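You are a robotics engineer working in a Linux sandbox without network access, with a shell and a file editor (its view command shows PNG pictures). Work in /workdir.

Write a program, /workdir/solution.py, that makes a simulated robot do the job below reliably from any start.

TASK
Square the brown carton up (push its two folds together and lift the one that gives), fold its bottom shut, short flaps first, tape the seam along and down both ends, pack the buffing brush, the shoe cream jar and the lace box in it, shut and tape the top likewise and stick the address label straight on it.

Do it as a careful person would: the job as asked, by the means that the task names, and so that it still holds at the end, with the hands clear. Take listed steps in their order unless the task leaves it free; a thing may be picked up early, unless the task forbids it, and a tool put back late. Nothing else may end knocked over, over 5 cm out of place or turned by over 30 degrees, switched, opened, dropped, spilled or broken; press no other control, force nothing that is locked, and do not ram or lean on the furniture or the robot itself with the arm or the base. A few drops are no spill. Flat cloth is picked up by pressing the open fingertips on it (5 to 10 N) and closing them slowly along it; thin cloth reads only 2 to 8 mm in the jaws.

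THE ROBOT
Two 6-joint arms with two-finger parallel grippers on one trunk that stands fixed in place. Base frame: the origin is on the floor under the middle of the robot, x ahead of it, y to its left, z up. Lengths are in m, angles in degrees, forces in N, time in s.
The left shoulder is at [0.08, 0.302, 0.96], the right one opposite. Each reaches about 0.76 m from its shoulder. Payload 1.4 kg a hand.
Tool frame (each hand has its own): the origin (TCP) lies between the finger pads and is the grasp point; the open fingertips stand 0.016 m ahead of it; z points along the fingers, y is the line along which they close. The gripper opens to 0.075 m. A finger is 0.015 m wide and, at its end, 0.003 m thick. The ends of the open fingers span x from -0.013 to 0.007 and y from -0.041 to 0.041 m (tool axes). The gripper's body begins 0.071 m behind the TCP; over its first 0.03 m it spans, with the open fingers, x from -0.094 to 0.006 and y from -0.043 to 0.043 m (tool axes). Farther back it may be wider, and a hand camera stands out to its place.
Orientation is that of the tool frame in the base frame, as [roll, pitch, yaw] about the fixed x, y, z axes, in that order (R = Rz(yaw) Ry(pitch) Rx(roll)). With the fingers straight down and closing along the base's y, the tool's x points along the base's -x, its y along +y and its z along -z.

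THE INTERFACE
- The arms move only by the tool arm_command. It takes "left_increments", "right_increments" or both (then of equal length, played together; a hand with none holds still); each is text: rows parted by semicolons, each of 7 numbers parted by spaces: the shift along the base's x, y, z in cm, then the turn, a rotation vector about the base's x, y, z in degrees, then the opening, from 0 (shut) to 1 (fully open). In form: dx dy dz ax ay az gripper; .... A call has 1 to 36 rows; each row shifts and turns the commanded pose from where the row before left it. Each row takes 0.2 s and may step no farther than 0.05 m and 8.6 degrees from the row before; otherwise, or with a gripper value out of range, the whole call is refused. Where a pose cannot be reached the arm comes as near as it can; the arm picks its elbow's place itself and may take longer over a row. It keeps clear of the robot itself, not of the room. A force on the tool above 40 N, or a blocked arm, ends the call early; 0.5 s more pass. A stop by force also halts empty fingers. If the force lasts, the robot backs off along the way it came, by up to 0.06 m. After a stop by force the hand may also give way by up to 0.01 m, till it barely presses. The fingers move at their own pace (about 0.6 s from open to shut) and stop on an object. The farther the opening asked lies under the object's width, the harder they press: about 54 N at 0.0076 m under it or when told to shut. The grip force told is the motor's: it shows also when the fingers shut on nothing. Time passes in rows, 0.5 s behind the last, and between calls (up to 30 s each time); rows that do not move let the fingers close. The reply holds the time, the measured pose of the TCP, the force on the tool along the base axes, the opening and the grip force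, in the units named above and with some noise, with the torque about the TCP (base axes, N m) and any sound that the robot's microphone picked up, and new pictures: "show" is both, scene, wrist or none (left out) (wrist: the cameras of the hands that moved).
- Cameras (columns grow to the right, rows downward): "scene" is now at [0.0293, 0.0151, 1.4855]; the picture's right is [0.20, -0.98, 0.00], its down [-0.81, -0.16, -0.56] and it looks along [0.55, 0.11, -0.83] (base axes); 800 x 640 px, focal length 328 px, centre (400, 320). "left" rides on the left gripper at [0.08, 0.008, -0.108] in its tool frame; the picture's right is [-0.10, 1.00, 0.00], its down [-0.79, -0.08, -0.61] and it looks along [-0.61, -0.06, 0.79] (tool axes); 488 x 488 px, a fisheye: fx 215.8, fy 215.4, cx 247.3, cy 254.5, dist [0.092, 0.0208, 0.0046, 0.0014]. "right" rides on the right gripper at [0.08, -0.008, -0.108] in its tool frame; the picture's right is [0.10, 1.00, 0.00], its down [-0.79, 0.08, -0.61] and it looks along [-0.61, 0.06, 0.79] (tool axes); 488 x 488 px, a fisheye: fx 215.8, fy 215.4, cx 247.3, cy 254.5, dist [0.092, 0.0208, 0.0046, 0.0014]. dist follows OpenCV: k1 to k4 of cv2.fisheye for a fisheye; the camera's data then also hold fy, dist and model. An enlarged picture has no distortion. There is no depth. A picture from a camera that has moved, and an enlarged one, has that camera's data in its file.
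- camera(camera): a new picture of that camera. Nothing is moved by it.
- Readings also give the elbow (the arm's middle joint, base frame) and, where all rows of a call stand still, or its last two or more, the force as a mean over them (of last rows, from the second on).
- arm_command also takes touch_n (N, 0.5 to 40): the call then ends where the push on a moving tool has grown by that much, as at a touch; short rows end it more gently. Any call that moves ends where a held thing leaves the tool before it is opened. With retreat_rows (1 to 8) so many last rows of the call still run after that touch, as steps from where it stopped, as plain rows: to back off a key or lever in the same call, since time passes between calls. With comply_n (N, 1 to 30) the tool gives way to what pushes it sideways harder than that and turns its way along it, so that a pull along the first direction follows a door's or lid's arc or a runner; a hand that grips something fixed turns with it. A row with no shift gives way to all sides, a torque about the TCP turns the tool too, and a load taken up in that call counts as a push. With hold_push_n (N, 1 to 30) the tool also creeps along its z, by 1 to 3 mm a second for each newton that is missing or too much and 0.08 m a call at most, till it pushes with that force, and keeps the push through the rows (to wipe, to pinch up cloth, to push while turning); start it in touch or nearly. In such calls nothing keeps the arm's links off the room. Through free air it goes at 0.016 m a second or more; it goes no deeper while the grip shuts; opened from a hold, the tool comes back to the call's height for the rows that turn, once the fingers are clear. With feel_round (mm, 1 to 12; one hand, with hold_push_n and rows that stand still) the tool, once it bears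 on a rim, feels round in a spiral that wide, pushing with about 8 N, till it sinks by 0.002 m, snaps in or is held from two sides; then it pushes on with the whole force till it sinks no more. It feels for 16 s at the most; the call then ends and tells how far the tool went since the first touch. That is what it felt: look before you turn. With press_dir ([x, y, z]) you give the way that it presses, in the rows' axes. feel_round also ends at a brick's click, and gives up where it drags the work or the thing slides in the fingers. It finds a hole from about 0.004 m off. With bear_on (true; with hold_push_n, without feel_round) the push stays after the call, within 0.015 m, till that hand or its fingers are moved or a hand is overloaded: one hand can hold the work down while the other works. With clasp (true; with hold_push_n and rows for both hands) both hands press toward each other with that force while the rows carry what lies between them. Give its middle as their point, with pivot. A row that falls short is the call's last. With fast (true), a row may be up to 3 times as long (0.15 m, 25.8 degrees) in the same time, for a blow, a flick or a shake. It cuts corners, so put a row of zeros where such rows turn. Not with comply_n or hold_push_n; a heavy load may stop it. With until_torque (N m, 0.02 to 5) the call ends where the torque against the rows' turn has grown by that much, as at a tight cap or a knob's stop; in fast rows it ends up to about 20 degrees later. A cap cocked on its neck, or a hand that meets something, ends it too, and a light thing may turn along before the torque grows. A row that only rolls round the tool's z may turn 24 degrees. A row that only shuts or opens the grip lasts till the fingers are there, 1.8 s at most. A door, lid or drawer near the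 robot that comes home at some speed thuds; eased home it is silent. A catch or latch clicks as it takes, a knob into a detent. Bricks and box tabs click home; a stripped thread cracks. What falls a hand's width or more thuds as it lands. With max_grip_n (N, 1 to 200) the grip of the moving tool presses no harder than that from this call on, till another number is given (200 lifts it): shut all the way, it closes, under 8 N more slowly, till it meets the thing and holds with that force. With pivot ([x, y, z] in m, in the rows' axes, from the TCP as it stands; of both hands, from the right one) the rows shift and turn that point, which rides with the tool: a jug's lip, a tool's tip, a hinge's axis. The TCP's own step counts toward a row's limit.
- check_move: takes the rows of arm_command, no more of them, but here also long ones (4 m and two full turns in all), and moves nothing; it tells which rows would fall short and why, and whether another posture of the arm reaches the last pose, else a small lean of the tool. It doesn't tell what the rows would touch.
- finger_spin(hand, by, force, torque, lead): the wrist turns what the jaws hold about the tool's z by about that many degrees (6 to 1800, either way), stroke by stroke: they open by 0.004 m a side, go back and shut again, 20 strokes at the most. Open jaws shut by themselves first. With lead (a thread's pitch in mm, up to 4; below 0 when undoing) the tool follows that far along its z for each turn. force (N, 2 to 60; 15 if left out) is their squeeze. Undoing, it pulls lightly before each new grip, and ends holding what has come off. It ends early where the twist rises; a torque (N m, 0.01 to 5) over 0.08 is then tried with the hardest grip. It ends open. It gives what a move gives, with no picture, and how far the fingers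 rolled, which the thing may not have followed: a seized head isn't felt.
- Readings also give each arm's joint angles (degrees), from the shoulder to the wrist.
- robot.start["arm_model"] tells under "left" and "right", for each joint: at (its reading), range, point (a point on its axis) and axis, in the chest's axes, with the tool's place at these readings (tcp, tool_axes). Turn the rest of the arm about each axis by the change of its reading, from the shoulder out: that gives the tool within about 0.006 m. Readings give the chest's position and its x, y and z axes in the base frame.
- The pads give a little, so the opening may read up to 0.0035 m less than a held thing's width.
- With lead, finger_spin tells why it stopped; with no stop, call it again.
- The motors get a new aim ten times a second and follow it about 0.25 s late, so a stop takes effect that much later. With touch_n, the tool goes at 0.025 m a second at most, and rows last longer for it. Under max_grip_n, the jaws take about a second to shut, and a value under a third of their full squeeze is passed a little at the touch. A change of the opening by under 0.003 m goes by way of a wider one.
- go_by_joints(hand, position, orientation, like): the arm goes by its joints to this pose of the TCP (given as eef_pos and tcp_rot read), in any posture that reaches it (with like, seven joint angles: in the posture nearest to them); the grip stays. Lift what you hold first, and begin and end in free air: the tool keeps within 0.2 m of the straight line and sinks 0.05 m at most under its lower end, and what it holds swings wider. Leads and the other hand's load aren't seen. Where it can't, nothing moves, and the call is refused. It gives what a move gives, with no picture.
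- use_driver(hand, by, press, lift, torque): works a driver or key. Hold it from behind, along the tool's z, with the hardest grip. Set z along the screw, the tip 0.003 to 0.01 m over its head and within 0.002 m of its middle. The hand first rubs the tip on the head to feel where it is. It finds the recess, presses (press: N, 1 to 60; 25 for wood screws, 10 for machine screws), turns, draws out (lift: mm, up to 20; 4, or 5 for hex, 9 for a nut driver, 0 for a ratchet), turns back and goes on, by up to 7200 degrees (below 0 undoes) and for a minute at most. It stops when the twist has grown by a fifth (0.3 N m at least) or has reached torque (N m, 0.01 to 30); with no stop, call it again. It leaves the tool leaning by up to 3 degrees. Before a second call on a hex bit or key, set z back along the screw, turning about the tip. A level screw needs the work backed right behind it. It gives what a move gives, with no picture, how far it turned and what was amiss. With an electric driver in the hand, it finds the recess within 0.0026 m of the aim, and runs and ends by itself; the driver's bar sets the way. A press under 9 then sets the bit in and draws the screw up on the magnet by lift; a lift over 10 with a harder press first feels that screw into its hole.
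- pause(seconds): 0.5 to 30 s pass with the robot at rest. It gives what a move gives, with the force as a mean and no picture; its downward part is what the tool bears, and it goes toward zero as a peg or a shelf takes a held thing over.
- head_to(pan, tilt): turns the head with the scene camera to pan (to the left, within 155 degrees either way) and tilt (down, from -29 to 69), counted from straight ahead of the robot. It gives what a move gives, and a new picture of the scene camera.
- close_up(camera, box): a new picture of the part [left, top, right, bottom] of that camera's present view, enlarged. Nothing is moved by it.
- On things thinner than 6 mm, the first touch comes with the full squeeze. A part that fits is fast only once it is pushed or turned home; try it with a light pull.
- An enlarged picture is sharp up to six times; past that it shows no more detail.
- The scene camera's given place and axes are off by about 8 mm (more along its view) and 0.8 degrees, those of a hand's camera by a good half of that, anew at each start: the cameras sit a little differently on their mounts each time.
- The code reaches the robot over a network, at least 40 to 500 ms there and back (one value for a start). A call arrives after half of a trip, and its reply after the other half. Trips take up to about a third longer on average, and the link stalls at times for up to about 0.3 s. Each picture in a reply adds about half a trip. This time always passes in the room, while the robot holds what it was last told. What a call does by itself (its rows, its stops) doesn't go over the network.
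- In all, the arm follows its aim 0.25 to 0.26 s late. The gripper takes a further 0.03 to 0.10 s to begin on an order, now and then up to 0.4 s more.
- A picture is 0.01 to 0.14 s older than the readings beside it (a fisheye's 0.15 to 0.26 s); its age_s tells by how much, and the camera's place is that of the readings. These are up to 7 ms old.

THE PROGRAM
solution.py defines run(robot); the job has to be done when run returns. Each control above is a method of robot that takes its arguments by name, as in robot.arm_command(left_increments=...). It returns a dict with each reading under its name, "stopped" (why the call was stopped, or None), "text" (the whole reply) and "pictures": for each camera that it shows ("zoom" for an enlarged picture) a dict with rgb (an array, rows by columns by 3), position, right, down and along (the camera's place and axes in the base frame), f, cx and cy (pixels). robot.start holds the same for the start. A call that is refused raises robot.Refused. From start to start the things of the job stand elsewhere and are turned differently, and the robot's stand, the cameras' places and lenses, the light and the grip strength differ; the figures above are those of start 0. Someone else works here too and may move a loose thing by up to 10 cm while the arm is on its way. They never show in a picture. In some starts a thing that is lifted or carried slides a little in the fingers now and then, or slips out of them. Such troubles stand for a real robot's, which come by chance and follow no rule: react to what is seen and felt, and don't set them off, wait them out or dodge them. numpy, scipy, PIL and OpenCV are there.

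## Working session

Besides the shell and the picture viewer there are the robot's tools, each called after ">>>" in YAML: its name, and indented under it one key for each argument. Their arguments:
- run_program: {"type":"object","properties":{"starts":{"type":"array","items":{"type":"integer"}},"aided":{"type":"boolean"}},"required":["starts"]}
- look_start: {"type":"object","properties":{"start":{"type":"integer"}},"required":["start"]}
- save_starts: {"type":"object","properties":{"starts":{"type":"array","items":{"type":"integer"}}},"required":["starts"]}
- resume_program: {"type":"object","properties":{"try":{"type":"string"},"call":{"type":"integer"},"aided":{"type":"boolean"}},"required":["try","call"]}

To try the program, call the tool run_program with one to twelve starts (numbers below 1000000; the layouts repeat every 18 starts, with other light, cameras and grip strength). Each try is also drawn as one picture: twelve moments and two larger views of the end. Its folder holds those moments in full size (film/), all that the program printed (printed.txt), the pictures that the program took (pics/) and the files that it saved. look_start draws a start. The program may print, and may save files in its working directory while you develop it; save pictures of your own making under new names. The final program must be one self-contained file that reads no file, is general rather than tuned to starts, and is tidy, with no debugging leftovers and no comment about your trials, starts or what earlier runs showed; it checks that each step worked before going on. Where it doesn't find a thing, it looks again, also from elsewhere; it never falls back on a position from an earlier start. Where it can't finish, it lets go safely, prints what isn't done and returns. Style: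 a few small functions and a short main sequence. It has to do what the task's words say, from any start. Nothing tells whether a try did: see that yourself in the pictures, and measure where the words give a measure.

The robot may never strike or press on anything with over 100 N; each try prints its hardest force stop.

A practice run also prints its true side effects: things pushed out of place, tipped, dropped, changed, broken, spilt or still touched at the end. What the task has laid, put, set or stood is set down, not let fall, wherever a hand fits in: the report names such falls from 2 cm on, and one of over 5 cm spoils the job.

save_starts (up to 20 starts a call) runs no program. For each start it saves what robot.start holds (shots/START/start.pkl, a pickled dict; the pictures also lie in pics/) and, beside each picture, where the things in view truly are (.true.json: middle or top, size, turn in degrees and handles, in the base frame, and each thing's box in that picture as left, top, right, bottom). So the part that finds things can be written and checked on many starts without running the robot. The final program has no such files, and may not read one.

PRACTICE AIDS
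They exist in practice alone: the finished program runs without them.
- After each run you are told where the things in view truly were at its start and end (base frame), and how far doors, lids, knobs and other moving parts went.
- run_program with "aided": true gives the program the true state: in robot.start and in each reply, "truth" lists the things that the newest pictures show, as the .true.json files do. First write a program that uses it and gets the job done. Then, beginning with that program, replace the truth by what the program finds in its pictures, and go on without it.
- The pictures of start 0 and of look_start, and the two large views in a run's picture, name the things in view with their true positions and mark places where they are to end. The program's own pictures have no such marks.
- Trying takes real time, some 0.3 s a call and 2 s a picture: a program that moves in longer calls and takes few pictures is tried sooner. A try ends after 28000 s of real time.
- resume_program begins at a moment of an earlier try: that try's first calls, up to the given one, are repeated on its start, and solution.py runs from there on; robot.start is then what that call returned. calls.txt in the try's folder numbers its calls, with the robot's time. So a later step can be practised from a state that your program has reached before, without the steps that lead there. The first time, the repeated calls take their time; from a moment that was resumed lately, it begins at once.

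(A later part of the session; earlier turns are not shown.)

```bash
cd /workdir; cat src/40_job.py
```

```text
# ---------------------------------------------------------------- the state of the job

HOLDING_FOLD, LIFTING_FOLD = rot(X, -28) @ DOWN, rot(X, 20) @ DOWN      # in the flat carton's axes


def hand_balls(hand, p, R, grip):
    """Rows of x, y, z and radius that together fill a hand and its forearm."""
    half = grip * OPENING / 2
    balls = [(x, s * (half + y), z, r) for s in (1, -1) for x, y, z, r in (
        (-0.003, 0.002, 0.01, 0.006), (-0.03, 0.008, -0.025, 0.012),
        (-0.075, 0.016, -0.058, 0.014), (-0.006, 0.016, -0.058, 0.014))]
    balls += [(x, y, -0.086, 0.017) for x in (-0.08, -0.044, -0.008) for y in (-0.028, 0.028)]
    balls += [(-0.044, 0, -0.125, 0.035), (-0.044, 0, -0.166, 0.045), (*CAMERA, 0.02)]
    balls = np.array(balls)
    balls[:, :3] = p + balls[:, :3] @ R.T
    elbow, wrist = chain(hand, joints_for(hand, p, R))[0][2:4]
    return np.vstack([balls, (*wrist, 0.045), (*mix(wrist, elbow, 0.3), 0.04)])


def distance(points, place, blocks):
    """How far each point is from blocks that stand at a place; below zero inside of them."""
    own = place.own(points)
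    beyond = np.array([np.maximum(b.min(0) - own, own - b.max(0)) for b in blocks])
    return (norm(np.maximum(beyond, 0)) + np.minimum(beyond.max(-1), 0)).min(0)


class Job:
    """The robot, and what it knows of the table and the things on it."""

    def __init__(self, robot):
        self.bot = Bot(robot)
        self.blue = None
        self.front = self.right_edge = self.left_edge = None
        self.places, self.homes, self.held = {}, {}, {}
        self.gun_stand = self.flat_spot = self.turning_spot = None
        self.carton = None          # at the height of its upper hinges, if it stands
        self.turns = 0              # how many quarter turns it has been tipped
        self.folds = [0, 0, 0, 0]

    def sight(self, point, radius):
        return Sight(self.bot.look(point, radius), self.blue)

    def free_hands(self):
        return [hand for hand, arm in self.bot.arms.items()
                if hand not in self.held and not arm.push.any()]

    def whole_table(self):
        """A sight of all the table, with the free hands out of the way."""
        free = self.free_hands()
        for posture in (READY, ASIDE):
            self.bot.travel(**{hand: posture for hand in free})
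        sight = self.sight(vec(0.45, 0, TABLE), 0.62)
        self.bot.travel(**{hand: READY for hand in free})
        return sight

    def find(self, thing):
        """Looks for a thing where it was, then all over the table, and then from the hands."""
        last = self.places.get(thing)
        place = last and self.sight(last.at(), 0.25).locate(thing, last)
        place = place or self.whole_table().locate(thing)
        for hand in self.free_hands():
            place = place or Sight(self.bot.look_from(hand)).locate(thing)
        require(place, f'the {thing.name} is not to be found')
        self.places[thing] = place
        return place

    def carton_parts(self, x):
        if self.turns % 2:
            parts = standing(self.carton.z, *x[3:])
        else:
            parts = lying(SHUT_END if self.turns else OPEN_END, x[3])
        return [Place(*x[:3]).placed(part) for part in parts]

    def see_carton(self):
        """Finds the carton anew. Gives the sight, and how far it leans or its flaps are folded."""
        guesses = {0: ([0], [-45], [-80]), 2: ([0],)}.get(self.turns, [self.folds])
        starts = [(*self.carton[:2], self.carton.yaw + turn, *angles)
                  for angles in guesses for turn in (0, -25, 25)]
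        steps = (0.012, 0.012, 4, *(4 * (vec(*guesses[0]) < 60)))
        spread = (0.1, 0.1, 30, *((6,) * 4 if self.turns % 2 else (40,)))
        for radius in (0.2, 0.32):
            sight = self.sight(self.carton._replace(z=0.09).at(), radius)
            x = sight.fit('carton', self.carton_parts, starts, steps, spread)
            parts = self.carton_parts(x)
            if (sight.share('carton', parts) > 0.35 and sight.share('table', parts) < 0.05
                    and sight.spill('carton', parts) < 0.25 and self.carton.near(Place(*x[:3]), 0.15, 60)):
                self.carton = Place(*x[:3], self.carton.z)
                return sight, x[3:]
        raise Failed('the carton does not look as it should')

    def ease(self, hand, waypoints, but=None):
        """The least room at the waypoints: for the joints in degrees, for the hand in 2 mm."""
        least = 30
        for w in waypoints:
            p = w['p'] - w['R'] @ w.get('at', TCP)
            least = min(least, margin(hand, p, w['R']))
            if least > 0:
                balls = hand_balls(hand, p, w['R'], w.get('grip', 1))
                gaps = [distance(balls[:, :3], place, thing.bulk) - balls[:, 3]
                        for thing, place in self.places.items() if thing is not but]
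                gaps.append(balls[:, 2] - balls[:, 3] - TABLE + 0.015)
                least = min(least, np.logaddexp(0, 500 * np.min(gaps)))
        return least


def survey(job):
    """Calibrates the robot and finds all things."""
    bot = job.bot = Bot(job.bot.robot)
    points = calibrate(bot)
    job.blue = table_blue(bot.overview)
    flat = job.sight(vec(0.45, 0, TABLE), 0.45).locate(FLAT)
    require(flat, 'the flat carton is not to be found')
    own = flat.own(points) - Z * FLAT.bulk[0][:, 2].max()
    on_flat = (abs(own) < (0.12, 0.18, 0.025)).all(1)
    if on_flat.sum() > 10:
        rise = -np.median(own[on_flat, 2])
        correct(bot, dict(scene=np.r_[bot.overview.axes[2] * rise, 0, 0, 0],
                          **{hand: np.r_[np.zeros(14), rise] for hand in SIDE}))
    sight = job.sight(vec(0.45, 0, TABLE), 0.62)
    job.front, job.right_edge, job.left_edge = sight.table_edges()
    for thing in (FLAT, GUN, JAR, BRUSH, LACES, LABEL):
        job.places[thing] = sight.locate(thing)
        job.find(thing)
    plan(job)
    bot.travel(READY, READY)


def plan(job):
    """Picks the spots where the gun waits, the carton is squared up and it is turned over."""
    x = max(0.36, job.front + 0.10)
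    job.gun_stand = Place(0.495, max(job.right_edge + 0.075, -0.48), -105)
    job.turning_spot = Place(x, -0.045, 0)

    def clearance(flat):
        p = flat.at(-0.01, 0.21, 0.002) - flat.axes @ HOLDING_FOLD @ TIP
        balls = hand_balls('left', p, flat.axes @ HOLDING_FOLD, 0)
        return (distance(balls[:, :3], job.places[LABEL], LABEL.bulk) - balls[:, 3]).min()

    spots = [Place(x, max(y, job.gun_stand.y + 0.385), yaw)
             for yaw in (0, 4, 8, 12) for y in (-0.05, -0.065, -0.08, -0.095)]
    job.flat_spot = max(spots, key=lambda spot: min(clearance(spot), 0.012))


# ---------------------------------------------------------------- picking and placing

# The tool's place and axes in the thing's axes, the thing's width there, its weight and the squeeze.
Grasp = namedtuple('Grasp', 'hand p R width weight squeeze')
HOVER = 0.095


def holding(grasp, place, up=0, grip=None):
    return to(place.placed(grasp.p) + Z * up, place.axes @ grasp.R, grip, at=TCP)


def opened(grasp, room=0.026):
    return min((grasp.width + room) / OPENING, 1)


def easiest(job, thing, grasps, *places):
    """The grasp that leaves most room at these places, and how much."""
    rated = [(job.ease(g.hand, [holding(g, place, up, opened(g)) for place in places
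                                for up in (0, HOVER)], but=thing), g) for g in grasps]
    return max(rated, key=lambda pair: min(pair[0], 12))[::-1]


def look_down(job, hand, thing):
    """Where the camera of the hand that hovers over a thing sees it, if it does."""
    job.bot.settle(hand)
    job.bot.pause(0.5)
    return Sight(job.bot.look_from(hand)).locate(thing, job.places[thing])


def hover(job, thing, grasps, goals):
    """Brings an open hand over a thing that may be moved meanwhile. Gives the grasp and the place."""
    bot, confirmed = job.bot, False
    for _ in range(5):
        expected = job.places[thing]
        grasp, ease = easiest(job, thing, grasps, expected, *goals)
        require(ease > 0, f'the {thing.name} is out of reach')
        bot.travel(**{grasp.hand: holding(grasp, expected, HOVER, opened(grasp))})
        bot.move(grasp.hand, holding(grasp, expected, 0.06))
        place = look_down(job, grasp.hand, thing) or (confirmed and expected)
        if place:
            place = place._replace(yaw=expected.yaw + wrap(place.yaw - expected.yaw, thing.period))
            job.places[thing] = place
            if place.near(expected, 0.015, 10):
                return grasp, place
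        bot.move(grasp.hand, holding(grasp, expected, HOVER))
        confirmed = not place and norm(job.find(thing).at() - expected.at()) < 0.015
    raise Failed(f'the {thing.name} does not stay where it is')


def take(job, thing, grasp, place):
    """Closes the hovering hand on a thing and lifts it."""
    bot, hand, arm = job.bot, grasp.hand, job.bot.arms[grasp.hand]
    bot.move(hand, holding(grasp, place, 0.045), holding(grasp, place), speed=0.08)
    bot.settle(hand)
    bot.move(hand, to(grip=0), max_grip_n=grasp.squeeze)
    bot.pause(0.6)
    require(abs(arm.gap - grasp.width) < 0.006, f'the {thing.name} is not between the fingers')
    job.homes.setdefault(thing, place)
    job.held[hand] = thing, grasp
    arm.load = grasp.weight, grasp.R.T @ (vec(0.02 * (thing is GUN), 0, 0.025) - grasp.p)
    bot.move(hand, holding(grasp, place, HOVER), speed=0.1)
    check_hold(job, hand)


def pick(job, thing, grasps, *goals):
    """Takes a thing up from the table, by a grasp that also suits the places where it is to go."""
    for _ in range(4):
        grasp, place = hover(job, thing, grasps, goals)
        try:
            take(job, thing, grasp, place)
            return grasp
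        except Failed as failure:
            print(f'Trouble: {failure}.')
            job.held.pop(grasp.hand, None)
            job.bot.arms[grasp.hand].load = None
            job.bot.move(grasp.hand, to(grip=opened(grasp)), max_grip_n=200)
            job.bot.move(grasp.hand, holding(grasp, place, HOVER))
    raise Failed(f'the {thing.name} cannot be picked up')


def check_hold(job, hand):
    thing, grasp = job.held[hand]
    require(job.bot.arms[hand].gap > grasp.width / 2, f'the {thing.name} has slipped out')


def release(job, hand, room):
    grasp = job.held.pop(hand)[1]
    job.bot.arms[hand].load = None
    job.bot.move(hand, to(grip=opened(grasp, room), push=FREE), max_grip_n=200)


def put(job, hand, place):
    """Sets the held thing down on the table."""
    bot, (thing, grasp) = job.bot, job.held[hand]
    bot.move(hand, holding(grasp, place, HOVER), holding(grasp, place, 0.02))
    bot.settle(hand)
    check_hold(job, hand)
    bot.arms[hand].load = None
    bot.move(hand, holding(grasp, place, -0.002), speed=0.04)
    job.places[thing] = place
    release(job, hand, 0.026)
    bot.move(hand, holding(grasp, place, HOVER), speed=0.12)


def shift(job, thing, grasps, goal):
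    put(job, pick(job, thing, grasps, goal).hand, goal)


def gun_grasp(way, tilt):
    """On the gun's handle, with the hand's camera towards the roll (1) or away from it (-1)."""
    return Grasp('right', vec(-0.047, -0.018, 0.027), frame(vec(sin(tilt), 0, -cos(tilt)), X * way),
                 0.022, 3.5, 200)


CARRYING, TAPING = gun_grasp(-1, 15), gun_grasp(1, 10)


def slanted(hand, pitch, roll=0):
    """Tool axes that point down and close across the carton, leaning away from its walls."""
    return rot(Y, -roll) @ rot(X, -SIDE[hand] * pitch) @ frame(-Z, Y * SIDE[hand])


# Where the hand lets go in the carton, how it leans, and where and how wide it holds the thing.
Berth = namedtuple('Berth', 'hand x y pitch roll along height width')
BERTHS = {BRUSH: Berth('left', 0.043, 0, 0, 22, 0, 0.021, 0.042),
          JAR: Berth('right', -0.008, 0.022, 12, 0, 0, 0.024, 0.05),
          LACES: Berth('left', -0.008, -0.035, 20, 0, 0.023, 0.021, 0.045)}


def grasps_of(thing, *styles):
    """The grasps for packing a thing, or those with these leans and places along it."""
    b = BERTHS[thing]
    turns = range(0, 360, 20) if thing is JAR else (90, 270)
    return [Grasp(b.hand, rot(Z, turn) @ vec(0, along * (thing is not JAR), b.height),
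                  rot(Z, turn) @ slanted(b.hand, pitch), b.width, 0.7, 20)
            for pitch, along in styles or [(b.pitch, b.along)] for turn in turns]


def room_for(job, thing, place):
    """How far a thing at that place is from the work, the table's edges and the other things."""
    outline = place.placed(thing.bulk[0])
    x, y = outline[:, :2].T
    gaps = [abs(y) - 0.3, distance(outline, job.gun_stand, GUN.bulk) - 0.01]
    if place != job.places[thing]:
        gaps += [x - job.front - 0.01, y - job.right_edge - 0.01, job.left_edge - 0.01 - y]
        gaps += [distance(outline, at, other.bulk) - 0.01 for other, at in job.places.items()
                 if other is not thing]
    return np.min(gaps)


def make_room(job, thing):
    """Moves a thing to a free spot if it lies where the carton or the gun will need to be."""
    here = job.places[thing]
    if room_for(job, thing, here) >= 0 and easiest(job, thing, grasps_of(thing), here)[1] > 3:
        return
    styles = product((0, 20, -20), (0, 0.03, -0.03))
    eases = [easiest(job, thing, [grasp], here) for grasp in grasps_of(thing, *styles)]
    grasps = [grasp for grasp, ease in eases if ease >= min(max(e for _, e in eases), 6)]
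    turns = (0,) if thing is JAR else (-60, -30, 0, 30, 60, 90)
    spots = [Place(x, y * SIDE[BERTHS[thing].hand], here.yaw + turn) for x, y, turn in product(
        np.arange(0.25, 0.6, 0.015), np.arange(0.33, 0.64, 0.015), turns)]
    rated = sorted((min(room_for(job, thing, spot), 0.025) - 0.05 * norm(spot.at() - here.at()),
                    spot) for spot in spots)
    for _, spot in rated[::-1]:
        if room_for(job, thing, spot) > -0.008 and all(
                easiest(job, thing, some, spot)[1] > 6 for some in (grasps_of(thing), grasps)):
            return shift(job, thing, grasps, spot)
    raise Failed(f'there is no free spot for the {thing.name}')


def move_gun(job, goal):
    shift(job, GUN, [CARRYING], goal)
    job.bot.travel(right=READY)
    require(job.find(GUN).near(goal, 0.02, 10), 'the tape gun is not where it was put')


def pack(job, thing):
    """Lays a thing on the floor of the upright carton."""
    bot, b = job.bot, BERTHS[thing]
    hand, arm = b.hand, bot.arms[b.hand]
    pick(job, thing, grasps_of(thing))
    job.see_carton()

    def at(x, y, z, pitch, roll):
        return to(job.carton._replace(z=z).at(x, y), job.carton.axes @ slanted(hand, pitch, roll))

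    floor = 0.0077 + b.height + 0.004 * (b.roll > 0)
    way = [at(-0.01, 0, 0.225, b.pitch + 18, 22),
           at(0.4 * b.x, 0.5 * b.y, 0.16, b.pitch + 6, 10 + 0.3 * b.roll),
           at(0.8 * b.x, b.y, 0.11, b.pitch, 0.7 * b.roll),
           at(b.x, b.y, floor + 0.02, b.pitch, b.roll)]
    beside = to(vec(0.36, 0.24 * SIDE[hand], 0.97), way[0]['R'])
    bot.travel(**{hand: beside})
    bot.move(hand, way[0])
    bot.settle(hand)
    check_hold(job, hand)
    bot.move(hand, *way[1:], speed=0.08)
    bot.settle(hand)
    bot.move(hand, at(b.x, b.y, floor - 0.003, b.pitch, b.roll), speed=0.04)
    require(arm.lag()[2] > -0.015, f'the {thing.name} does not get down to the floor')
    del job.places[thing]
    release(job, hand, 0.008)
    bot.move(hand, *way[::-1], beside, speed=0.1)
    bot.travel(**{hand: READY})
```

```bash
cd /workdir; cat src/50_carton.py
```

```text
# ---------------------------------------------------------------- squaring up and turning over

WALL_RISE = 0.15        # from the hinge of the flat carton's right wall to its fold


def see_flat(job):
    """The flat carton's place, with its printed panel on the right."""
    flat = job.find(FLAT)
    view = job.sight(flat.at(), 0.25).view
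    band = np.array(list(product(np.linspace(-0.012, 0.012, 7), np.linspace(0.06, 0.16, 40), [0.012])))
    pixels = [np.int32(np.clip(view.project(flat.placed(band * (1, side, 1))), 0, vec(*view.size) - 1))
              for side in (-1, 1)]
    right, left = (np.subtract(*np.percentile(view.rgb[v, u, 0], (60, 10))) for u, v in map(np.transpose, pixels))
    return flat._replace(yaw=wrap(flat.yaw + 180 * (left > right)))


def drag_flat(job):
    """Brings the flat carton to its spot, in strokes of both hands."""
    bot, goal = job.bot, job.flat_spot
    for _ in range(12):
        flat = see_flat(job)
        if flat.near(goal, 0.012, 4):
            return flat
        turn, move = np.clip(goal.yaw - flat.yaw, -25, 25), goal.at() - flat.at()
        middle = Place(min(flat.x, 0.47), flat.y, -turn / 2, 0.012)

        def pose(hand, t, up, press=0, pull=0):
            start = middle.at(y=0.1 * SIDE[hand])
            path = [flat.at() + move * s + rot(Z, turn * s) @ (start - flat.at()) for s in (0, t, 1)]
            return to(path[1] + Z * up, rot(Z, turn * (t - 0.5)) @ aim(-90 * SIDE[hand], 70), 1,
                      pull * unit(path[2] - path[0]) - Z * press, at=TIP)

        bot.travel(*(pose(hand, 0, 0.07) for hand in SIDE))
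        bot.together(pose, (0, 0.01))
        bot.settle()
        bot.together(pose, (0, 0), (0, 0, 4), (0.1, 0, 4, 1.5), (1, 0, 4, 1.5), (1, 0), speed=0.06,
                     spin=20)
        bot.together(pose, (1, 0.07))
        bot.travel(READY, READY)
    raise Failed('the flat carton cannot be brought to its spot')


def take_folds(bot, carton, angle):
    """Sets a finger against each outer fold of the carton, whose right wall has risen so far."""
    left, right, along = bot.left, bot.right, carton.axes[:, 1]
    out = 0.122 + 0.075 * cos(angle) + 0.0036 * sin(angle)
    held, lifted = carton.at(-0.01, out), carton.at(-0.01, -out, max(WALL_RISE * sin(angle) - 0.008, 0))
    bot.travel(to(held + Z * 0.1, carton.axes @ HOLDING_FOLD, 0, at=TIP),
               to(lifted + Z * 0.07, carton.axes @ LIFTING_FOLD, 1, at=TIP, finger=-1))
    bot.go(to(held + Z * 0.025), to(lifted + Z * 0.02))
    bot.settle()
    bot.go(to(held - Z * 0.005), to(lifted - Z * 0.012 * (angle == 0)), speed=0.04)
    bot.go(to(left.now(), push=-Z * 6),
           to(vec(*lifted[:2], right.now()[2] + 0.0088 * (angle == 0))), speed=0.05)
    bot.settle('right', tries=3, within=0.0008)
    bot.go(right=to(right.p + along * 0.045), speed=0.03)
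    require(angle or norm(left.now() - right.now()) > 0.35, 'the fingers do not catch the folds')


def crack(bot, along):
    """Pushes the two folds together and lifts the right one, which then gives."""
    left, right = bot.left, bot.right
    bot.go(to(left.now(), push=-Z * 6 - along * 18), to(right.now(), push=along * 24))
    span = norm(left.now() - right.now())
    bot.go(right=to(right.now() + Z * 0.045 + along * 0.006), speed=0.03)
    require(0.34 < norm(left.now() - right.now()) < span - 0.004, 'the carton does not open')


def swing(bot, along):
    """Raises the lifted wall upright, and well beyond so that it stays."""
    left, right = bot.left, bot.right
    start = np.degrees(np.arcsin(min((right.now()[2] - TABLE - 0.0045) / WALL_RISE, 1)))

    def out(angle):
        return sin(angle) * Z - cos(angle) * along

    def arc(angle):
        inwards = np.interp(angle, (27, 40, 55, 70, 90), (14, 8, 6, 4, 2))
        return to(hinge + WALL_RISE * out(angle), push=3 * out(angle + 90) - inwards * out(angle))

    hinge = right.now() - WALL_RISE * out(start)
    bot.go(to(push=-Z * 6 - along * 8), arc(start), speed=0.05)
    bot.go(to(push=-Z * 6 - along * 4), [arc(angle) for angle in np.linspace(start, 90, 7)[1:]],
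           speed=0.06)
    bot.go(right=to(right.p - Z * 0.024, push=along * 1.5 - Z * 4), speed=0.04)
    bot.go([to(left.now() + along * 0.02 + Z * 0.06, push=FREE), to(left.now() + along * 0.1 + Z * 0.19)],
           speed=0.1)
    top = right.now()
    beyond = [to(top + WALL_RISE * (out(angle) - Z) - along * back, push=-Z * 3) for angle, back in (
        (105, 0), (120, 0), (130, 0.025), (145, 0.06), (130, 0.06), (115, 0.06), (100, 0.06))]
    bot.go(right=beyond[:4], speed=0.06)
    bot.go(right=beyond[4:], speed=0.06)
    bot.go(right=to(right.p + Z * 0.05 - along * 0.03, push=FREE), speed=0.06)
    bot.go(right=to(right.p - along * 0.1))


def square_up(job):
    bot = job.bot
    bot.travel(READY, READY)
    angle = 90 + job.see_carton()[1][0] if job.carton else 0
    if angle < 10:
        angle, job.carton = 0, drag_flat(job)
    along = job.carton.axes[:, 1]
    take_folds(bot, job.carton, angle)
    if angle < 20:
        crack(bot, along)
    swing(bot, along)
    bot.travel(READY, READY)
    job.carton = Place(*job.carton.at(y=0.05 * cos(angle))[:2], job.carton.yaw)
    require(abs(job.see_carton()[1][0]) < 14, 'the carton does not stay square')
    del job.places[FLAT]


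def tip_over(job, turns):
    """Clasps the carton by its ends and tips it away from the robot by a quarter turn."""
    bot = job.bot
    job.see_carton()
    if job.turns == turns:
        return
    start, shut, middle = job.carton._replace(z=0), turns > 1, 0.01 * (turns < 3)

    def pose(hand, t, up=0, out=0, clasp=0, down=0, style=None):
        s, place = SIDE[hand], start.towards(job.turning_spot, t)
        dip, inwards = style or styles[hand]
        R = place.axes @ rot(Y, 90 * (turns - 1 + t))
        height = abs(R[2, 2]) * HALF_WIDTH + max(R[2, 0] * (SHUT_END if shut else OPEN_END),
                                                 -R[2, 0] * OPEN_END)
        z = rot(Z, -s * inwards) @ X
        return to(place.at(z=height + up) + R @ vec(middle, s * (HALF_LENGTH + out), 0),
                  place.axes @ rot(Y, dip + 90 * t) @ frame(z, np.cross(z, s * Z)), 0.85,
                  -s * clasp * R[:, 1] - Z * down, at=TIP)

    away = (1, 0.06, 0.025) if turns == 3 else (1, 0.03, 0.05)
    marks = (0, 0.04, 0.05), (0,), (0.4, 0.018), (0.7, 0.018), (1, 0.018), (1, 0, 0.015), away
    styles = {hand: max(product(range(15, 60, 5), (35, 45, 55, 65)), key=lambda style: job.ease(
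        hand, [pose(hand, *mark, style=style) for mark in marks])) for hand in SIDE}
    bot.travel(*(pose(hand, 0, 0.04, 0.05) for hand in SIDE))
    bot.together(pose, (0, 0, 0.025))
    bot.settle()
    bot.together(pose, (0,), (0, 0, 0, 10), speed=0.04)
    require(abs(norm(bot.left.now() - bot.right.now()) - 2 * HALF_LENGTH) < 0.025,
            'the hands do not have the carton between them')
    bot.together(pose, *((t, 0.018, 0, 10) for t in np.linspace(0, 1, 10)), speed=0.1, spin=30)
    job.carton = job.turning_spot._replace(z={1: BOTTOM_UP, 2: 0, 3: UPRIGHT}[turns])
    job.turns, job.folds = turns, [0, 0, 0, 0]
    bot.together(pose, (1, -0.003, 0, 10), (1, -0.003, 0, 10, 2), speed=0.04)
    bot.together(pose, (1,), (1, 0.005, 0.015), away, speed=0.06)
    bot.travel(READY, READY)
    job.see_carton()


def slide(job, goal):
    """Clasps the shut carton by its ends and slides it to the goal."""
    bot = job.bot
    job.see_carton()
    start, goal = job.carton, goal._replace(z=job.carton.z)

    def pose(hand, t, out=0, clasp=0, back=0, style=None):
        s, place = SIDE[hand], start.towards(goal, t)
        inwards, dip = style or styles[hand]
        R = place.axes @ aim(-s * inwards, dip)
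        return to(place.at(-0.05, s * (HALF_LENGTH + out), -0.05) - R[:, 2] * back, R, 0,
                  -s * clasp * place.axes[:, 1], at=TIP)

    marks = (0, 0.02, 0, 0.08), (0,), (0.5,), (1,), (1, 0.02, 0, 0.08)
    styles = {hand: max(product((30, 40, 50, 60), repeat=2), key=lambda style: job.ease(
        hand, [pose(hand, *mark, style=style) for mark in marks])) for hand in SIDE}
    bot.together(pose, (0, 0.02, 0, 0.08), (0, 0.02))
    bot.settle()
    bot.together(pose, (0,), (0, 0, 5), speed=0.04)
    bot.together(pose, *((t, 0, 5) for t in np.linspace(0, 1, 5)), speed=0.08, spin=20)
    job.carton = goal
    bot.together(pose, (1,), (1, 0.02), (1, 0.02, 0, 0.08), speed=0.1)
    bot.travel(READY, READY)
    job.see_carton()
    require(job.carton.near(goal, 0.03, 10), 'the carton has not come along')


# ---------------------------------------------------------------- folding the flaps

TAPING_SPOT = Place(0.45, -0.11, 42)
NEAR, FAR = -1, 1


def on_short_flap(lid, hand, fold, press=0, down=0, off=0, radius=0.052):
    """The hand's shut fingertips on the short flap of its side, which is folded in so far."""
    s = SIDE[hand]
    up, out = vec(0, -s * sin(fold), cos(fold)), vec(0, s * cos(fold), sin(fold))
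    dip = np.interp(fold, (0, 60, 120), (35, 55, 72))
    return to(lid.placed(vec(0, s * SHORT_HINGE, -0.004) + up * radius + out * (0.005 + off)),
              lid.axes @ aim(-90 * s, dip), 0, -press * lid.axes @ out - Z * down, at=TIP)


def on_long_flap(lid, flap, fold, radius, along, off=0):
    return lid.placed(X * flap * LONG_HINGE + rot(Y, -flap * fold) @ vec(flap * (0.004 + off), along, radius))


def pinching(lid, hand, flap, fold=0, back=0, grip=None, push=FREE):
    """The hand's fingers either side of a long flap, near the end on that hand's side."""
    R = lid.axes @ rot(Y, -flap * fold) @ aim(-90 * SIDE[hand], 47)
    p = on_long_flap(lid, flap, fold, 0.058, 0.068 * SIDE[hand], -0.004)
    return to(p - R[:, 2] * back, R, grip, push, at=TCP)


def crease_short_flap(job, hand):
    """Folds a short flap in for the first time, while the other hand backs the carton."""
    job.see_carton()
    bot, lid, s = job.bot, job.carton, SIDE[hand]

    def pose(who, fold, press=0, down=0, off=0):
        if who == hand:
            return on_short_flap(lid, hand, fold, press, down, off)
        return to(lid.at(0, -s * (SHORT_HINGE + 0.004 + off), -0.03), lid.axes @ aim(90 * s, 48), 0,
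                  s * press * max(cos(fold), 0) * lid.axes[:, 1], at=TIP)

    bot.together(pose, (0, 0, 0, 0.04), (0, 0, 0, 0.012), spin=70)
    bot.settle()
    bot.together(pose, (0,), (5, 5.5, 2), (15, 5.5, 2), (30, 3, 2.5), (45, 2, 2), (60, 1, 2),
                 (75, 0, 2), (90, 0, 2), (100, 0, 2), speed=0.05)
    require(norm(bot.arms[hand].lag()) < 0.025, f'the {hand} short flap does not fold')
    bot.together(pose, (90,), (70,), (50,), (30, 0, 0, 0.04), speed=0.12)
    job.folds[2 + (s > 0)] = 60


def set_short_flap(job, hand):
    """Bends a short flap deep into the carton and holds it there, so that it then stays level."""
    job.see_carton()
    bot, lid, helper = job.bot, job.carton, OTHER[hand]
    outwards = SIDE[hand] * lid.axes[:, 1]

    def pose(who, fold, press=0, radius=0.052, off=0):
        if who == hand:
            return on_short_flap(lid, hand, fold, press, 0, off, radius)
        return pinching(lid, helper, NEAR, push=outwards * press * cos(fold) - Z * 2)

    bot.go(**{hand: [pose(hand, 30, off=0.04), pose(hand, 45, off=0.01)],
              helper: [pinching(lid, helper, NEAR, 0, 0.06, 0.45), pinching(lid, helper, NEAR)]},
           spin=70)
    bot.settle()
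    bot.move(helper, to(grip=0))
    bot.together(pose, (60, 1), (75, 2), (90, 2), (105, 2), (120, 2), (132, 2, 0.055),
                 (141, 3, 0.057), speed=0.05)
    require(norm(bot.arms[hand].lag()) < 0.025, f'the {hand} short flap does not bend in')
    bot.pause(25)
    bot.together(pose, (130,), (110,), (90,), (60,), (40, 0, 0.052, 0.04), speed=0.12)
    bot.move(helper, to(grip=0.45, push=FREE))
    bot.move(helper, pinching(lid, helper, NEAR, 0, 0.06))
    job.folds[2 + (hand == 'left')] = 85


def take_long_flap(bot, lid, flap, fold=0):
    bot.go([pinching(lid, 'left', flap, fold, 0.06, 0.45), pinching(lid, 'left', flap, fold)], spin=70)
    bot.settle('left')
    bot.go(to(grip=0))
    require(bot.left.gap > 0.001, 'the long flap is not between the fingers')


def crease_long_flap(job, flap, down):
    """Bends the long flap that the left hand pinches inwards, and lets it go."""
    bot, lid = job.bot, job.carton
    bot.go([pinching(lid, 'left', flap, fold, push=-Z * down) for fold in (0, 15, 30, 42)], spin=20)
    bot.go(pinching(lid, 'left', flap, 21), spin=30)
    bot.go(to(grip=0.4))
    bot.go(pinching(lid, 'left', flap, 21, 0.06), speed=0.1)
    job.folds[flap > 0] = 19
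    job.see_carton()


def fold_long_flaps(job):
    """Brings the carton to where it is taped and shuts it; the left hand then keeps it shut."""
    bot, folds = job.bot, (30, 45, 60, 75, 90)
    job.see_carton()
    start, goal = job.carton, TAPING_SPOT._replace(z=job.carton.z)
    bot.go(right=to(vec(0.35, -0.33, 1), aim(20, 60), 0, at=TIP), spin=70)
    take_long_flap(bot, start, NEAR, job.folds[0])
    bot.go([pinching(start.towards(goal, t), 'left', NEAR) for t in (0.33, 0.66, 1)], speed=0.08, spin=20)
    bot.settle('left')
    job.carton = goal
    crease_long_flap(job, NEAR, 7)

    def need(fold):
        return np.interp(fold, (18, 45, 60, 90), (0, 5, 6.3, 8))

    def pressing(fold, press=0, off=0, back=0):
        lid = job.carton
        return to(on_long_flap(lid, NEAR, fold, 0.058, -0.08 - back, off), lid.axes @ aim(0, 55), 0,
                  lid.axes @ rot(Y, fold) @ X * press, at=TIP)

    def hooking(fold, press=0, off=0, along=0.045):
        lid = job.carton
        return to(on_long_flap(lid, FAR, fold, 0.06, along, off), lid.axes @ aim(-90, 52), 0.44,
                  -lid.axes @ rot(Y, -fold) @ X * press, at=TIP, finger=1)

    take_long_flap(bot, job.carton, FAR, job.folds[1])
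    bot.go(right=[pressing(15, 0, 0.04, 0.08), pressing(15, 0, 0.012)], spin=70)
    bot.settle('right')
    bot.go([to(push=-job.carton.axes[:, 0] * 0.7 * need(fold) * cos(fold)) for fold in folds],
           [*(pressing(fold, need(fold)) for fold in folds), pressing(90, 11)], speed=0.05)
    require(job.carton.own(bot.right.now())[2] < 0.02, 'the near long flap does not shut')
    job.folds[0] = 90
    crease_long_flap(job, FAR, 4)
    bot.go([hooking(15, 0, 0.012, 0.15), hooking(15, 0, 0.012)], spin=70)
    bot.settle('left')
    bot.go([hooking(fold, need(fold)) for fold in folds], speed=0.05)
    bot.go(to(at=TIP, push=-Z * 14))
    require(job.carton.own(bot.left.now())[2] < 0.02, 'the far long flap does not shut')
    bot.go(right=[pressing(90), pressing(90, 0, 0.08), to(vec(0.35, -0.33, 1), DOWN, 1, at=TCP)], spin=70)
    job.folds = [90] * 4
    job.see_carton()
```

```bash
cd /workdir; cat src/60_tape.py src/70_main.py; cat dev/hook.py
```

```text
# ---------------------------------------------------------------- taping

ROLLER, ROLLER_RADIUS = vec(0.1415, -0.0505, 0.032), 0.012
WALL, TOP = HALF_LENGTH + ROLLER_RADIUS, 0.004 + ROLLER_RADIUS      # where the roller's axis runs


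class Taper:
    """Steers the roller of the held gun along the seam, from the carton's right end to its left."""

    def __init__(self, job):
        self.job, self.bot, self.arm, self.lid = job, job.bot, job.bot.right, job.carton
        self.steer, self.rips = np.zeros(3), 0

    def pose(self, along, up, slope, push=FREE):
        nose = -vec(0, cos(slope), sin(slope))
        return to(self.lid.at(0, along, up), self.lid.axes @ frame(-X, nose) @ TAPING.R, push=push)

    def see_gun(self):
        """Corrects the roller's place in the hand by a picture of the gun."""
        arm = self.arm
        p, axes = arm.true_p, arm.true_R @ TAPING.R.T

        def placed(points, x):
            return p + ((points - TAPING.p) @ rot(Y, x[0]).T + (x[1], 0, x[2])) @ axes.T

        sight = self.job.sight(placed(vec(0, 0, 0.03), (0, 0, 0)), 0.17)
        sight.masks['gun'] = np.maximum(sight.masks['red'], sight.masks['tape'])
        x = sight.fit('gun', lambda x: [placed(part, x) for part in (ROLL, GUN.parts[1])],
                      [(0, 0, 0)], (3, 0.006, 0.006), (8, 0.02, 0.02))
        require(sight.share('gun', [placed(ROLL, x)]) > 0.5, 'the tape gun is not seen in the hand')
        arm.use(arm.true_R.T @ (placed(ROLLER, x) - p))

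    def roll(self, along, up, slope, normal, press=0, tries=1):
        """Goes to a place on the seam and presses against the face with that outward normal."""
        normal = self.lid.axes @ normal
        for _ in range(tries):
            self.bot.go(right=self.pose(along, up, slope, self.steer - normal * press), speed=0.04)
            self.rips += self.bot.heard('rip')
            lag = self.arm.lag() - normal * (normal @ self.arm.lag())
            onwards, sideways = np.cross(normal, self.lid.axes[:, 0]), self.lid.axes[:, 0]
            wanted = self.steer + 0.5 * self.arm.stiffness() @ lag
            self.steer = (onwards * np.clip(wanted @ onwards, 0, 1.5)
                          + sideways * np.clip(wanted @ sideways, -1.5, 1.5))
            if norm(lag) < 0.005:
                break
        check_hold(self.job, 'right')
        require(norm(self.arm.lag()) < 0.03, 'the roller has left its way')

    def land(self, along, up, slope, normal):
        """Sets the roller on a face, and takes the touch as the measure of where it is."""
        self.steer, outwards = np.zeros(3), self.lid.axes @ normal
        for press in (0, 1.5, 2.5, 3.5):
            self.roll(along, up, slope, normal, press)
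            short = -outwards @ self.arm.lag()
            if press and abs(short) > 0.002:
                self.arm.use(self.arm.at - self.arm.true_R.T @ outwards * np.clip(short, -0.004, 0.004))

    def run(self, start, end, normal, press):
        """Rolls from one (along, up, slope) to another in short steps."""
        count = int(norm(vec(*end[:2]) - start[:2]) / 0.011) + 1
        for t in np.linspace(0, 1, count + 1)[1:]:
            self.roll(*mix(vec(*start), vec(*end), t), normal, press, tries=2)

    def round_edge(self, *way):
        self.steer = np.zeros(3)
        self.bot.go(right=[self.pose(*point) for point in way], speed=0.04)
        self.bot.settle('right')


def tape(job):
    """Tapes the seam that the left hand holds shut, and down both ends."""
    bot = job.bot
    pick(job, GUN, [TAPING])
    bot.right.load = 4, bot.right.load[1]
    job.see_carton()
    lid, taper = job.carton, Taper(job)
    bot.go(right=[to(vec(0.42, -0.4, 0.9), rot(Z, -140) @ TAPING.R, at=TCP),
                  to(vec(0.47, -0.3, 1.07), taper.pose(0, 0, 90)['R'])], spin=40)
    bot.right.use(TAPING.R.T @ (ROLLER - TAPING.p))
    bot.go(right=[taper.pose(-0.175, 0.03, 88), taper.pose(-0.16, -0.04, 88)])
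    bot.settle('right', tries=2)
    taper.see_gun()
    taper.round_edge((-0.142, -0.05, 88))
    taper.land(-WALL, -0.05, 88, -Y)
    taper.run((-WALL, -0.05, 88), (-WALL, -0.007, 88), -Y, 4.5)
    taper.round_edge((-WALL, 0.004, 88), (-0.122, 0.02, 88), (-0.102, 0.021, 88))
    taper.land(-0.102, TOP, 88, Z)
    taper.run((-0.102, TOP, 88), (-0.04, TOP, 88), Z, 6)
    holding_R, spot = lid.axes @ aim(-133, 26), lid.at(0.055, 0.02, 0.004)
    bot.go(to(push=FREE), speed=0.05)
    bot.go([to(bot.left.p + lid.axes @ vec(0, 0.03, 0.02)),
            to(spot + Z * 0.02 - holding_R[:, 2] * 0.06, holding_R, 0, at=TIP)], spin=60)
    taper.run((-0.04, TOP, 88), (-0.01, TOP, 82), Z, 6)
    taper.run((-0.01, TOP, 82), (0.085, TOP, 36), Z, 6)
    bot.go([to(spot + Z * 0.012), to(spot), to(push=-Z * 12)], speed=0.06)
    taper.run((0.085, TOP, 36), (0.105, TOP, 36), Z, 4.5)
    taper.round_edge((0.108, TOP, 36), (0.12, 0.019, 36), (0.132, 0.004, 36), (0.13, -0.008, 36))
    bot.go(to(push=lid.axes[:, 1] * 1.5 - Z * 11.5))
    taper.land(WALL, -0.008, 36, Y)
    taper.run((WALL, -0.008, 36), (WALL, -0.055, 36), Y, 4.5)
    taper.round_edge((WALL, -0.05, 36))
    bot.go([to(push=FREE), to(spot + Z * 0.03 - holding_R[:, 2] * 0.08),
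            to(vec(0.42, 0.25, 0.97), aim(-40, 60))], spin=60)
    taper.round_edge((WALL + 0.002, -0.05, 60), (0.14, -0.04, 60), (0.16, -0.02, 60), (0.17, 0, 60),
                     (0.17, 0.06, 62))
    bot.go(right=[taper.pose(0, 0.08, 80), taper.pose(-0.2, 0.08, 88)])
    bot.go(right=to(vec(0.42, -0.4, 0.92), rot(Z, -140) @ TAPING.R, at=TCP), spin=40)
    put(job, 'right', job.gun_stand)
    bot.travel(READY, READY)
    return taper.rips


def seal(job):
    fold_long_flaps(job)
    tape(job)


# ---------------------------------------------------------------- the label

def take_label(job):
    """Pinches the end of the label that stands out of the feeder, and peels it off."""
    bot, label = job.bot, job.find(LABEL)

    def way(slant):
        R = label.axes @ aim(*slant, -90)
        return [to(label.at(x, 0, 0.075 + z), R, grip, at=TIP) for x, z, grip in (
            (-0.094, 0.05, 0.4), (-0.074, 0, 0.4), (-0.044, 0, 0.4), (-0.042, 0.012, 0),
            (-0.029, 0.06, 0), (-0.014, 0.1, 0), (-0.084, 0.13, 0))]

    slant = max(product((0, -10, 10, -20), (38, 42, 46, 50)),
                key=lambda slant: min(job.ease('left', way(slant), but=LABEL), 6))
    over, before, at_end, shut, *off = way(slant)
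    bot.travel(over)
    bot.go(before)
    bot.settle('left', tries=2)
    bot.go(at_end, speed=0.05)
    bot.settle('left')
    bot.go(shut, speed=0.02)
    bot.pause(0.6)
    bot.go(off, speed=0.05)
    return slant


def stick_label(job):
    """Lays the label lengthwise on the near half of the top and presses it on."""
    bot = job.bot
    job.see_carton()
    (turn, dip), lid = take_label(job), job.carton

    def laying(along, up, grip=0):
        return to(lid.at(-0.039, along, up), lid.axes @ aim(turn - 90, dip, -90), grip, at=TIP)

    def pressing(along, up, press=0):
        return to(lid.at(-0.039, along, 0.004 + up), lid.axes @ aim(35, 50), 0, -Z * press, at=TIP)

    def press(along, stay=False):
        bot.go(right=[pressing(along, 0.025), pressing(along, 0), pressing(along, 0, 6)], speed=0.06)
        if not stay:
            bot.go(right=[pressing(along, 0), pressing(along, 0.025)], speed=0.06)

    bot.go([to(vec(0.4, 0.12, 0.98), laying(0, 0)['R']), laying(0.044, 0.12)], pressing(-0.12, 0.08))
    bot.settle(tries=2)
    bot.go(laying(0.044, 0.016), speed=0.05)
    bot.settle('left')
    press(-0.04)
    press(-0.005, stay=True)
    bot.go([laying(0.044, 0.016, 0.15), laying(0.074, 0.017, 0.15), laying(0.094, 0.08, 0.15)], speed=0.04)
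    bot.go(to(vec(0.4, 0.2, 0.98)), [pressing(-0.005, 0), pressing(-0.005, 0.025)])
    press(0.04)
    bot.go(right=pressing(-0.12, 0.08))
    bot.travel(READY, READY)


# ---------------------------------------------------------------- the whole job

def park_gun(job):
    move_gun(job, job.gun_stand)


def straighten(job):
    slide(job, job.turning_spot)


def put_gun_back(job):
    home = job.homes[GUN]
    slide(job, job.turning_spot._replace(y=max(job.turning_spot.y, home.y + 0.24)))
    move_gun(job, home)


def shutting(end):
    """The steps that fold and tape one end of the carton."""
    return [*((f'fold the {hand} short flap of the {end}', step, hand)
              for step in (crease_short_flap, set_short_flap) for hand in SIDE),
            (f'fold the long flaps of the {end} and tape it', seal)]


STEPS = [('look over the table', survey),
         ('make room on the right', make_room, JAR),
         ('lay the tape gun ready', park_gun),
         *(('make room on the left', make_room, thing) for thing in (BRUSH, LACES)),
         ('square the carton up', square_up),
         ('stand it bottom up', tip_over, 1),
         *shutting('bottom'),
         ('turn it straight', straighten),
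         ('lay it on its side', tip_over, 2),
         ('stand it upright', tip_over, 3),
         *((f'pack the {thing.name}', pack, thing) for thing in (BRUSH, JAR, LACES)),
         *shutting('top'),
         ('stick the label on', stick_label),
         ('put the tape gun back', put_gun_back)]


def back_off(job, hand):
    """Takes the push off a hand, frees it of what it pinches or has lost, and draws it back."""
    bot, arm = job.bot, job.bot.arms[hand]
    arm.use(TCP)
    arm.rest()
    if hand in job.held and arm.gap < job.held[hand][1].width / 2:
        thing, arm.load = job.held.pop(hand)[0], None
        job.places[thing] = Place(*arm.p[:2], job.places[thing].yaw)
    pinches = hand not in job.held and not arm.grip and arm.gap > 0.001
    bot.move(hand, to(grip=0.4 if pinches else arm.grip))
    bot.move(hand, to(arm.p - arm.R[:, 2] * 0.04 + Z * 0.02), speed=0.08)


def set_back(job, hand):
    if hand in job.held:
        thing, grasp = job.held[hand]
        job.bot.travel(**{hand: holding(grasp, job.places[thing], HOVER)})
        put(job, hand, job.places[thing])


def retire(job, hand):
    job.bot.travel(**{hand: READY})


def let_go(job):
    """Brings the hands clear and empty from wherever a step has broken off."""
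    for move, hand in product((back_off, set_back, retire), SIDE):
        with suppress(Failed, job.bot.robot.Refused):
            move(job, hand)


def carry_out(job, step, *details):
    """Tries a step up to three times. Tells whether it worked."""
    for _ in range(3):
        try:
            step(job, *details)
            return True
        except (Failed, job.bot.robot.Refused) as failure:
            print(f'Trouble: {failure}.')
            let_go(job)
    return False


def run(robot):
    job = Job(robot)
    for number, (_, *step) in enumerate(STEPS):
        if not carry_out(job, *step):
            print('Not done:', '; '.join(dict.fromkeys(name for name, *_ in STEPS[number:])))
            return
    print('The carton is packed, taped and labelled.')

# ---- practice only
import pickle,time,traceback,base64,zlib,copy
np.set_printoptions(precision=4,suppress=True,linewidth=200)
TRUTH={}; FRESH={}; NOW=dict(t=0,calls=0); _log=open('log.txt','w'); T0=time.time(); RESUME=None; STOP=None
def log(*a): print('[%d t%.0f]'%(NOW['calls'],NOW['t']),*a,file=_log,flush=True)
class Spy:
    def __init__(s,robot): s._r=robot; s.start=robot.start; s.Refused=robot.Refused; s.note(robot.start)
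    def note(s,r):
        if r.get('truth'):
            FRESH.clear()
            for t in r['truth']: FRESH[t['name'].replace('brown carton ','')]=t
            TRUTH.update(FRESH)
    def __getattr__(s,name):
        def call(**kw):
            r=getattr(s._r,name)(**kw); NOW['calls']+=1; NOW['t']=r.get('t',NOW['t']); s.note(r)
            extra=[l for l in r['text'].split('\n') if not l.startswith(('t:','left_','right_','chest','head pan','left joints','right joints','stops so far','heard: rip'))]
            if extra and name in('arm_command','pause'): log('  >>',str(extra)[:260])
            return r
        return call
def mm(v): return ' '.join('%.0f'%(x*1e3) for x in v)
def pl(p): return 'None' if p is None else '(%.0f %.0f %.0f)'%(p[0]*1e3,p[1]*1e3,p[2])
def rep(bot,tag=''): log(tag,' | '.join('%s %s lag %s'%(h[0],mm(a.now()),mm(a.lag())) for h,a in bot.arms.items()))
def true_of(thing):
    t=FRESH.get({'tape gun':'red tape gun'}.get(thing.name,thing.name))
    return '' if not t else 'true %s z%.0f tilt %s'%(pl((*t['centre'][:2],t['yaw'])),t['centre'][2]*1e3,t['tilt'])
def true_carton():
    c=FRESH.get('brown carton'); s=''
    if c:
        yaw=wrap(c['yaw']+90,180); p=vec(*c['centre']); up=c['tilt'] in range(80,100)
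        if up: p=p+rot(Z,yaw)@X*0.0765*(1 if p[2]>0.83 else -1)
        s='true %s z%.0f tilt %s '%(pl((*p[:2],yaw)),p[2]*1e3,c['tilt'])
    return s+' '.join('%s:%.0f'%(''.join(w[0] for w in k.replace('back','K').replace(' flap','').split()),t['now']) for k,t in sorted(FRESH.items()) if 'now' in t and (abs(t['now'])>2 or k=='back wall'))
def after(owner,name,f):
    old=owner[name] if isinstance(owner,dict) else getattr(owner,name)
    def new(*a,**k):
        r=old(*a,**k); f(r,*a,**k); return r
    owner.__setitem__(name,new) if isinstance(owner,dict) else setattr(owner,name,new)
G=globals()
def _located(r,s,thing,around=None):
    log('  locate',thing.name,'wrist' if s.view.fisheye else '',pl(r),r and '%.2f %.2f'%tuple(s.share(c,[r.placed(p) for p in thing.parts]) for c in(thing.colour,'table')),true_of(thing))
after(Sight,'locate',_located)
after(Job,'see_carton',lambda r,j,*a,**k: log('  carton',pl(j.carton),r[1].round(),'%.2f %.3f'%tuple(r[0].share(c,j.carton_parts((*j.carton[:3],*r[1]))) for c in('carton','table')),'spill %.2f'%r[0].spill('carton',j.carton_parts((*j.carton[:3],*r[1]))),true_carton()))
after(Taper,'roll',lambda r,t,l,h,e,n,press=0,**k: log('    roll %.0f %.0f e%.0f N%.1f at'%(l*1e3,h*1e3,e,press),mm(t.lid.own(t.arm.now())),'steer',(t.steer@t.lid.axes).round(1),'rips',t.rips,'RIP'*t.bot.heard('rip')))
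def _gun(r,t):
    g=FRESH.get('red tape gun'); log('  gun roller in gun',mm(TAPING.R@t.arm.at+TAPING.p-ROLLER),'now',mm(t.lid.own(t.arm.now())))
    if g:
        Gm=t.arm.true_R@TAPING.R.T; hd=vec(*g['handles'][0])-g['centre']; w=np.cross(unit(Gm@vec(-0.097,-0.018,0)),unit(hd)); log('    true roller',mm(t.lid.own(g['centre']+from_rotvec(np.degrees(w))@Gm@(ROLLER-Z*0.029))))
after(Taper,'see_gun',_gun); after(Taper,'land',lambda r,t,*a: log('  landed',mm(TAPING.R@t.arm.at+TAPING.p-ROLLER)))
after(G,'pick',lambda r,j,thing,*a: log('  picked',thing.name,'gap',j.bot.arms[r.hand].gap))
after(G,'put',lambda r,j,h,p: log('  put',pl(p)))
after(G,'take_label',lambda r,j: log('  label dip',r,j.bot.left.gap))
import sys
def _caller():
    f=sys._getframe(2)
    while f.f_code.co_name in('go','move','together','travel','settle','new','send','_sent'): f=f.f_back
    return '%s:%d'%(f.f_code.co_name,f.f_lineno)
def _sent(r,b,rows,**k): log('      .',_caller(),' | '.join('%s %s lag %s g%.0f'%(h[0],mm(b.arms[h].now()),mm(b.arms[h].lag()),b.arms[h].gap*1e3) for h in rows))
after(Bot,'send',_sent)
_cmd=Arm.command
def _command(a):
    r=_cmd(a); q=joints_for(a.hand,*r[:2]); over=q is not None and min(*(q-LIMITS[:,0]),*(LIMITS[:,1]-q))<0.31
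    if over and not getattr(a,'over',0): log('  !! limit',a.hand,q.round(),mm(a.p))
    a.over=over; return r
Arm.command=_command
def dump(job,i):
    b=job.bot; keep=b.robot,b.reply,b.overview; b.robot=None; b.reply={k:v for k,v in b.reply.items() if k!='pictures'}
    ov=b.overview and ({**b.overview.picture,'rgb':None},b.overview.size)
    st=dict(i=i,calls=NOW['calls'],job={k:v for k,v in vars(job).items() if k not in('bot','places','held','homes')},places={t.name:p for t,p in job.places.items()},homes={t.name:p for t,p in job.homes.items()},arms={h:vars(a) for h,a in b.arms.items()},mounts=b.mounts,ov=ov,reply=b.reply)
    def plain(x): return ('P',*x) if isinstance(x,Place) else {k:plain(v) for k,v in x.items()} if isinstance(x,dict) else x
    pickle.dump(plain(st),open('state%02d.pkl'%i,'wb')); b.robot,b.reply,b.overview=keep
def restore(robot,blob):
    def rich(x): return Place(*x[1:]) if isinstance(x,tuple) and len(x)==5 and isinstance(x[0],str) else {k:rich(v) for k,v in x.items()} if isinstance(x,dict) else x
    st=min((rich(pickle.loads(zlib.decompress(base64.b64decode(b)))) for b in blob),key=lambda st:abs(st['reply']['t']-robot.start['t'])+norm(vec(*st['reply']['left_eef_pos'])-robot.start['left_eef_pos'])*100); NOW['calls']=st['calls']; job=Job(robot); b=job.bot; vars(job).update(st['job'])
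    job.places={t:st['places'][t.name] for t in(FLAT,GUN,JAR,BRUSH,LACES,LABEL) if t.name in st['places']}
    job.homes={t:st['homes'][t.name] for t in(GUN,JAR,BRUSH,LACES) if t.name in st.get('homes',{})}
    for h,a in b.arms.items(): vars(a).update(st['arms'][h])
    b.mounts=st['mounts']; b.overview=View({**st['ov'][0],'rgb':np.zeros((*st['ov'][1][::-1],3),np.uint8)}); return job,st['i']
_Finit=Failed.__init__
def _failed(e,*a):
    _Finit(e,*a); log('FAILED',str(a)[:150],[(f.name,f.lineno) for f in traceback.extract_stack()[-7:-1] if f.name not in('require','new','take','send')])
Failed.__init__=_failed
_letgo=let_go
def let_go(job):
    rep(job.bot); job.bot.robot.camera(camera='scene'); log(true_carton()); _letgo(job)
def run(robot):
    robot=Spy(robot); job,first=restore(robot,RESUME) if RESUME else (Job(robot),0)
    for i,(name,*step) in list(enumerate(STEPS))[first:STOP]:
        if i: dump(job,i)
        log('==',i,name,'real %.0f'%(time.time()-T0))
        try: ok=carry_out(job,*step)
        except Exception: log('CRASH',traceback.format_exc()[-700:]); ok=False
        if not ok: print('GAVE UP',i,name); log('GAVE UP'); return
    if job.carton: job.sight(job.carton.at(),0.2)
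    log('DONE',true_carton(),true_of(LABEL),'real %.0f'%(time.time()-T0)); print('DONE')
```

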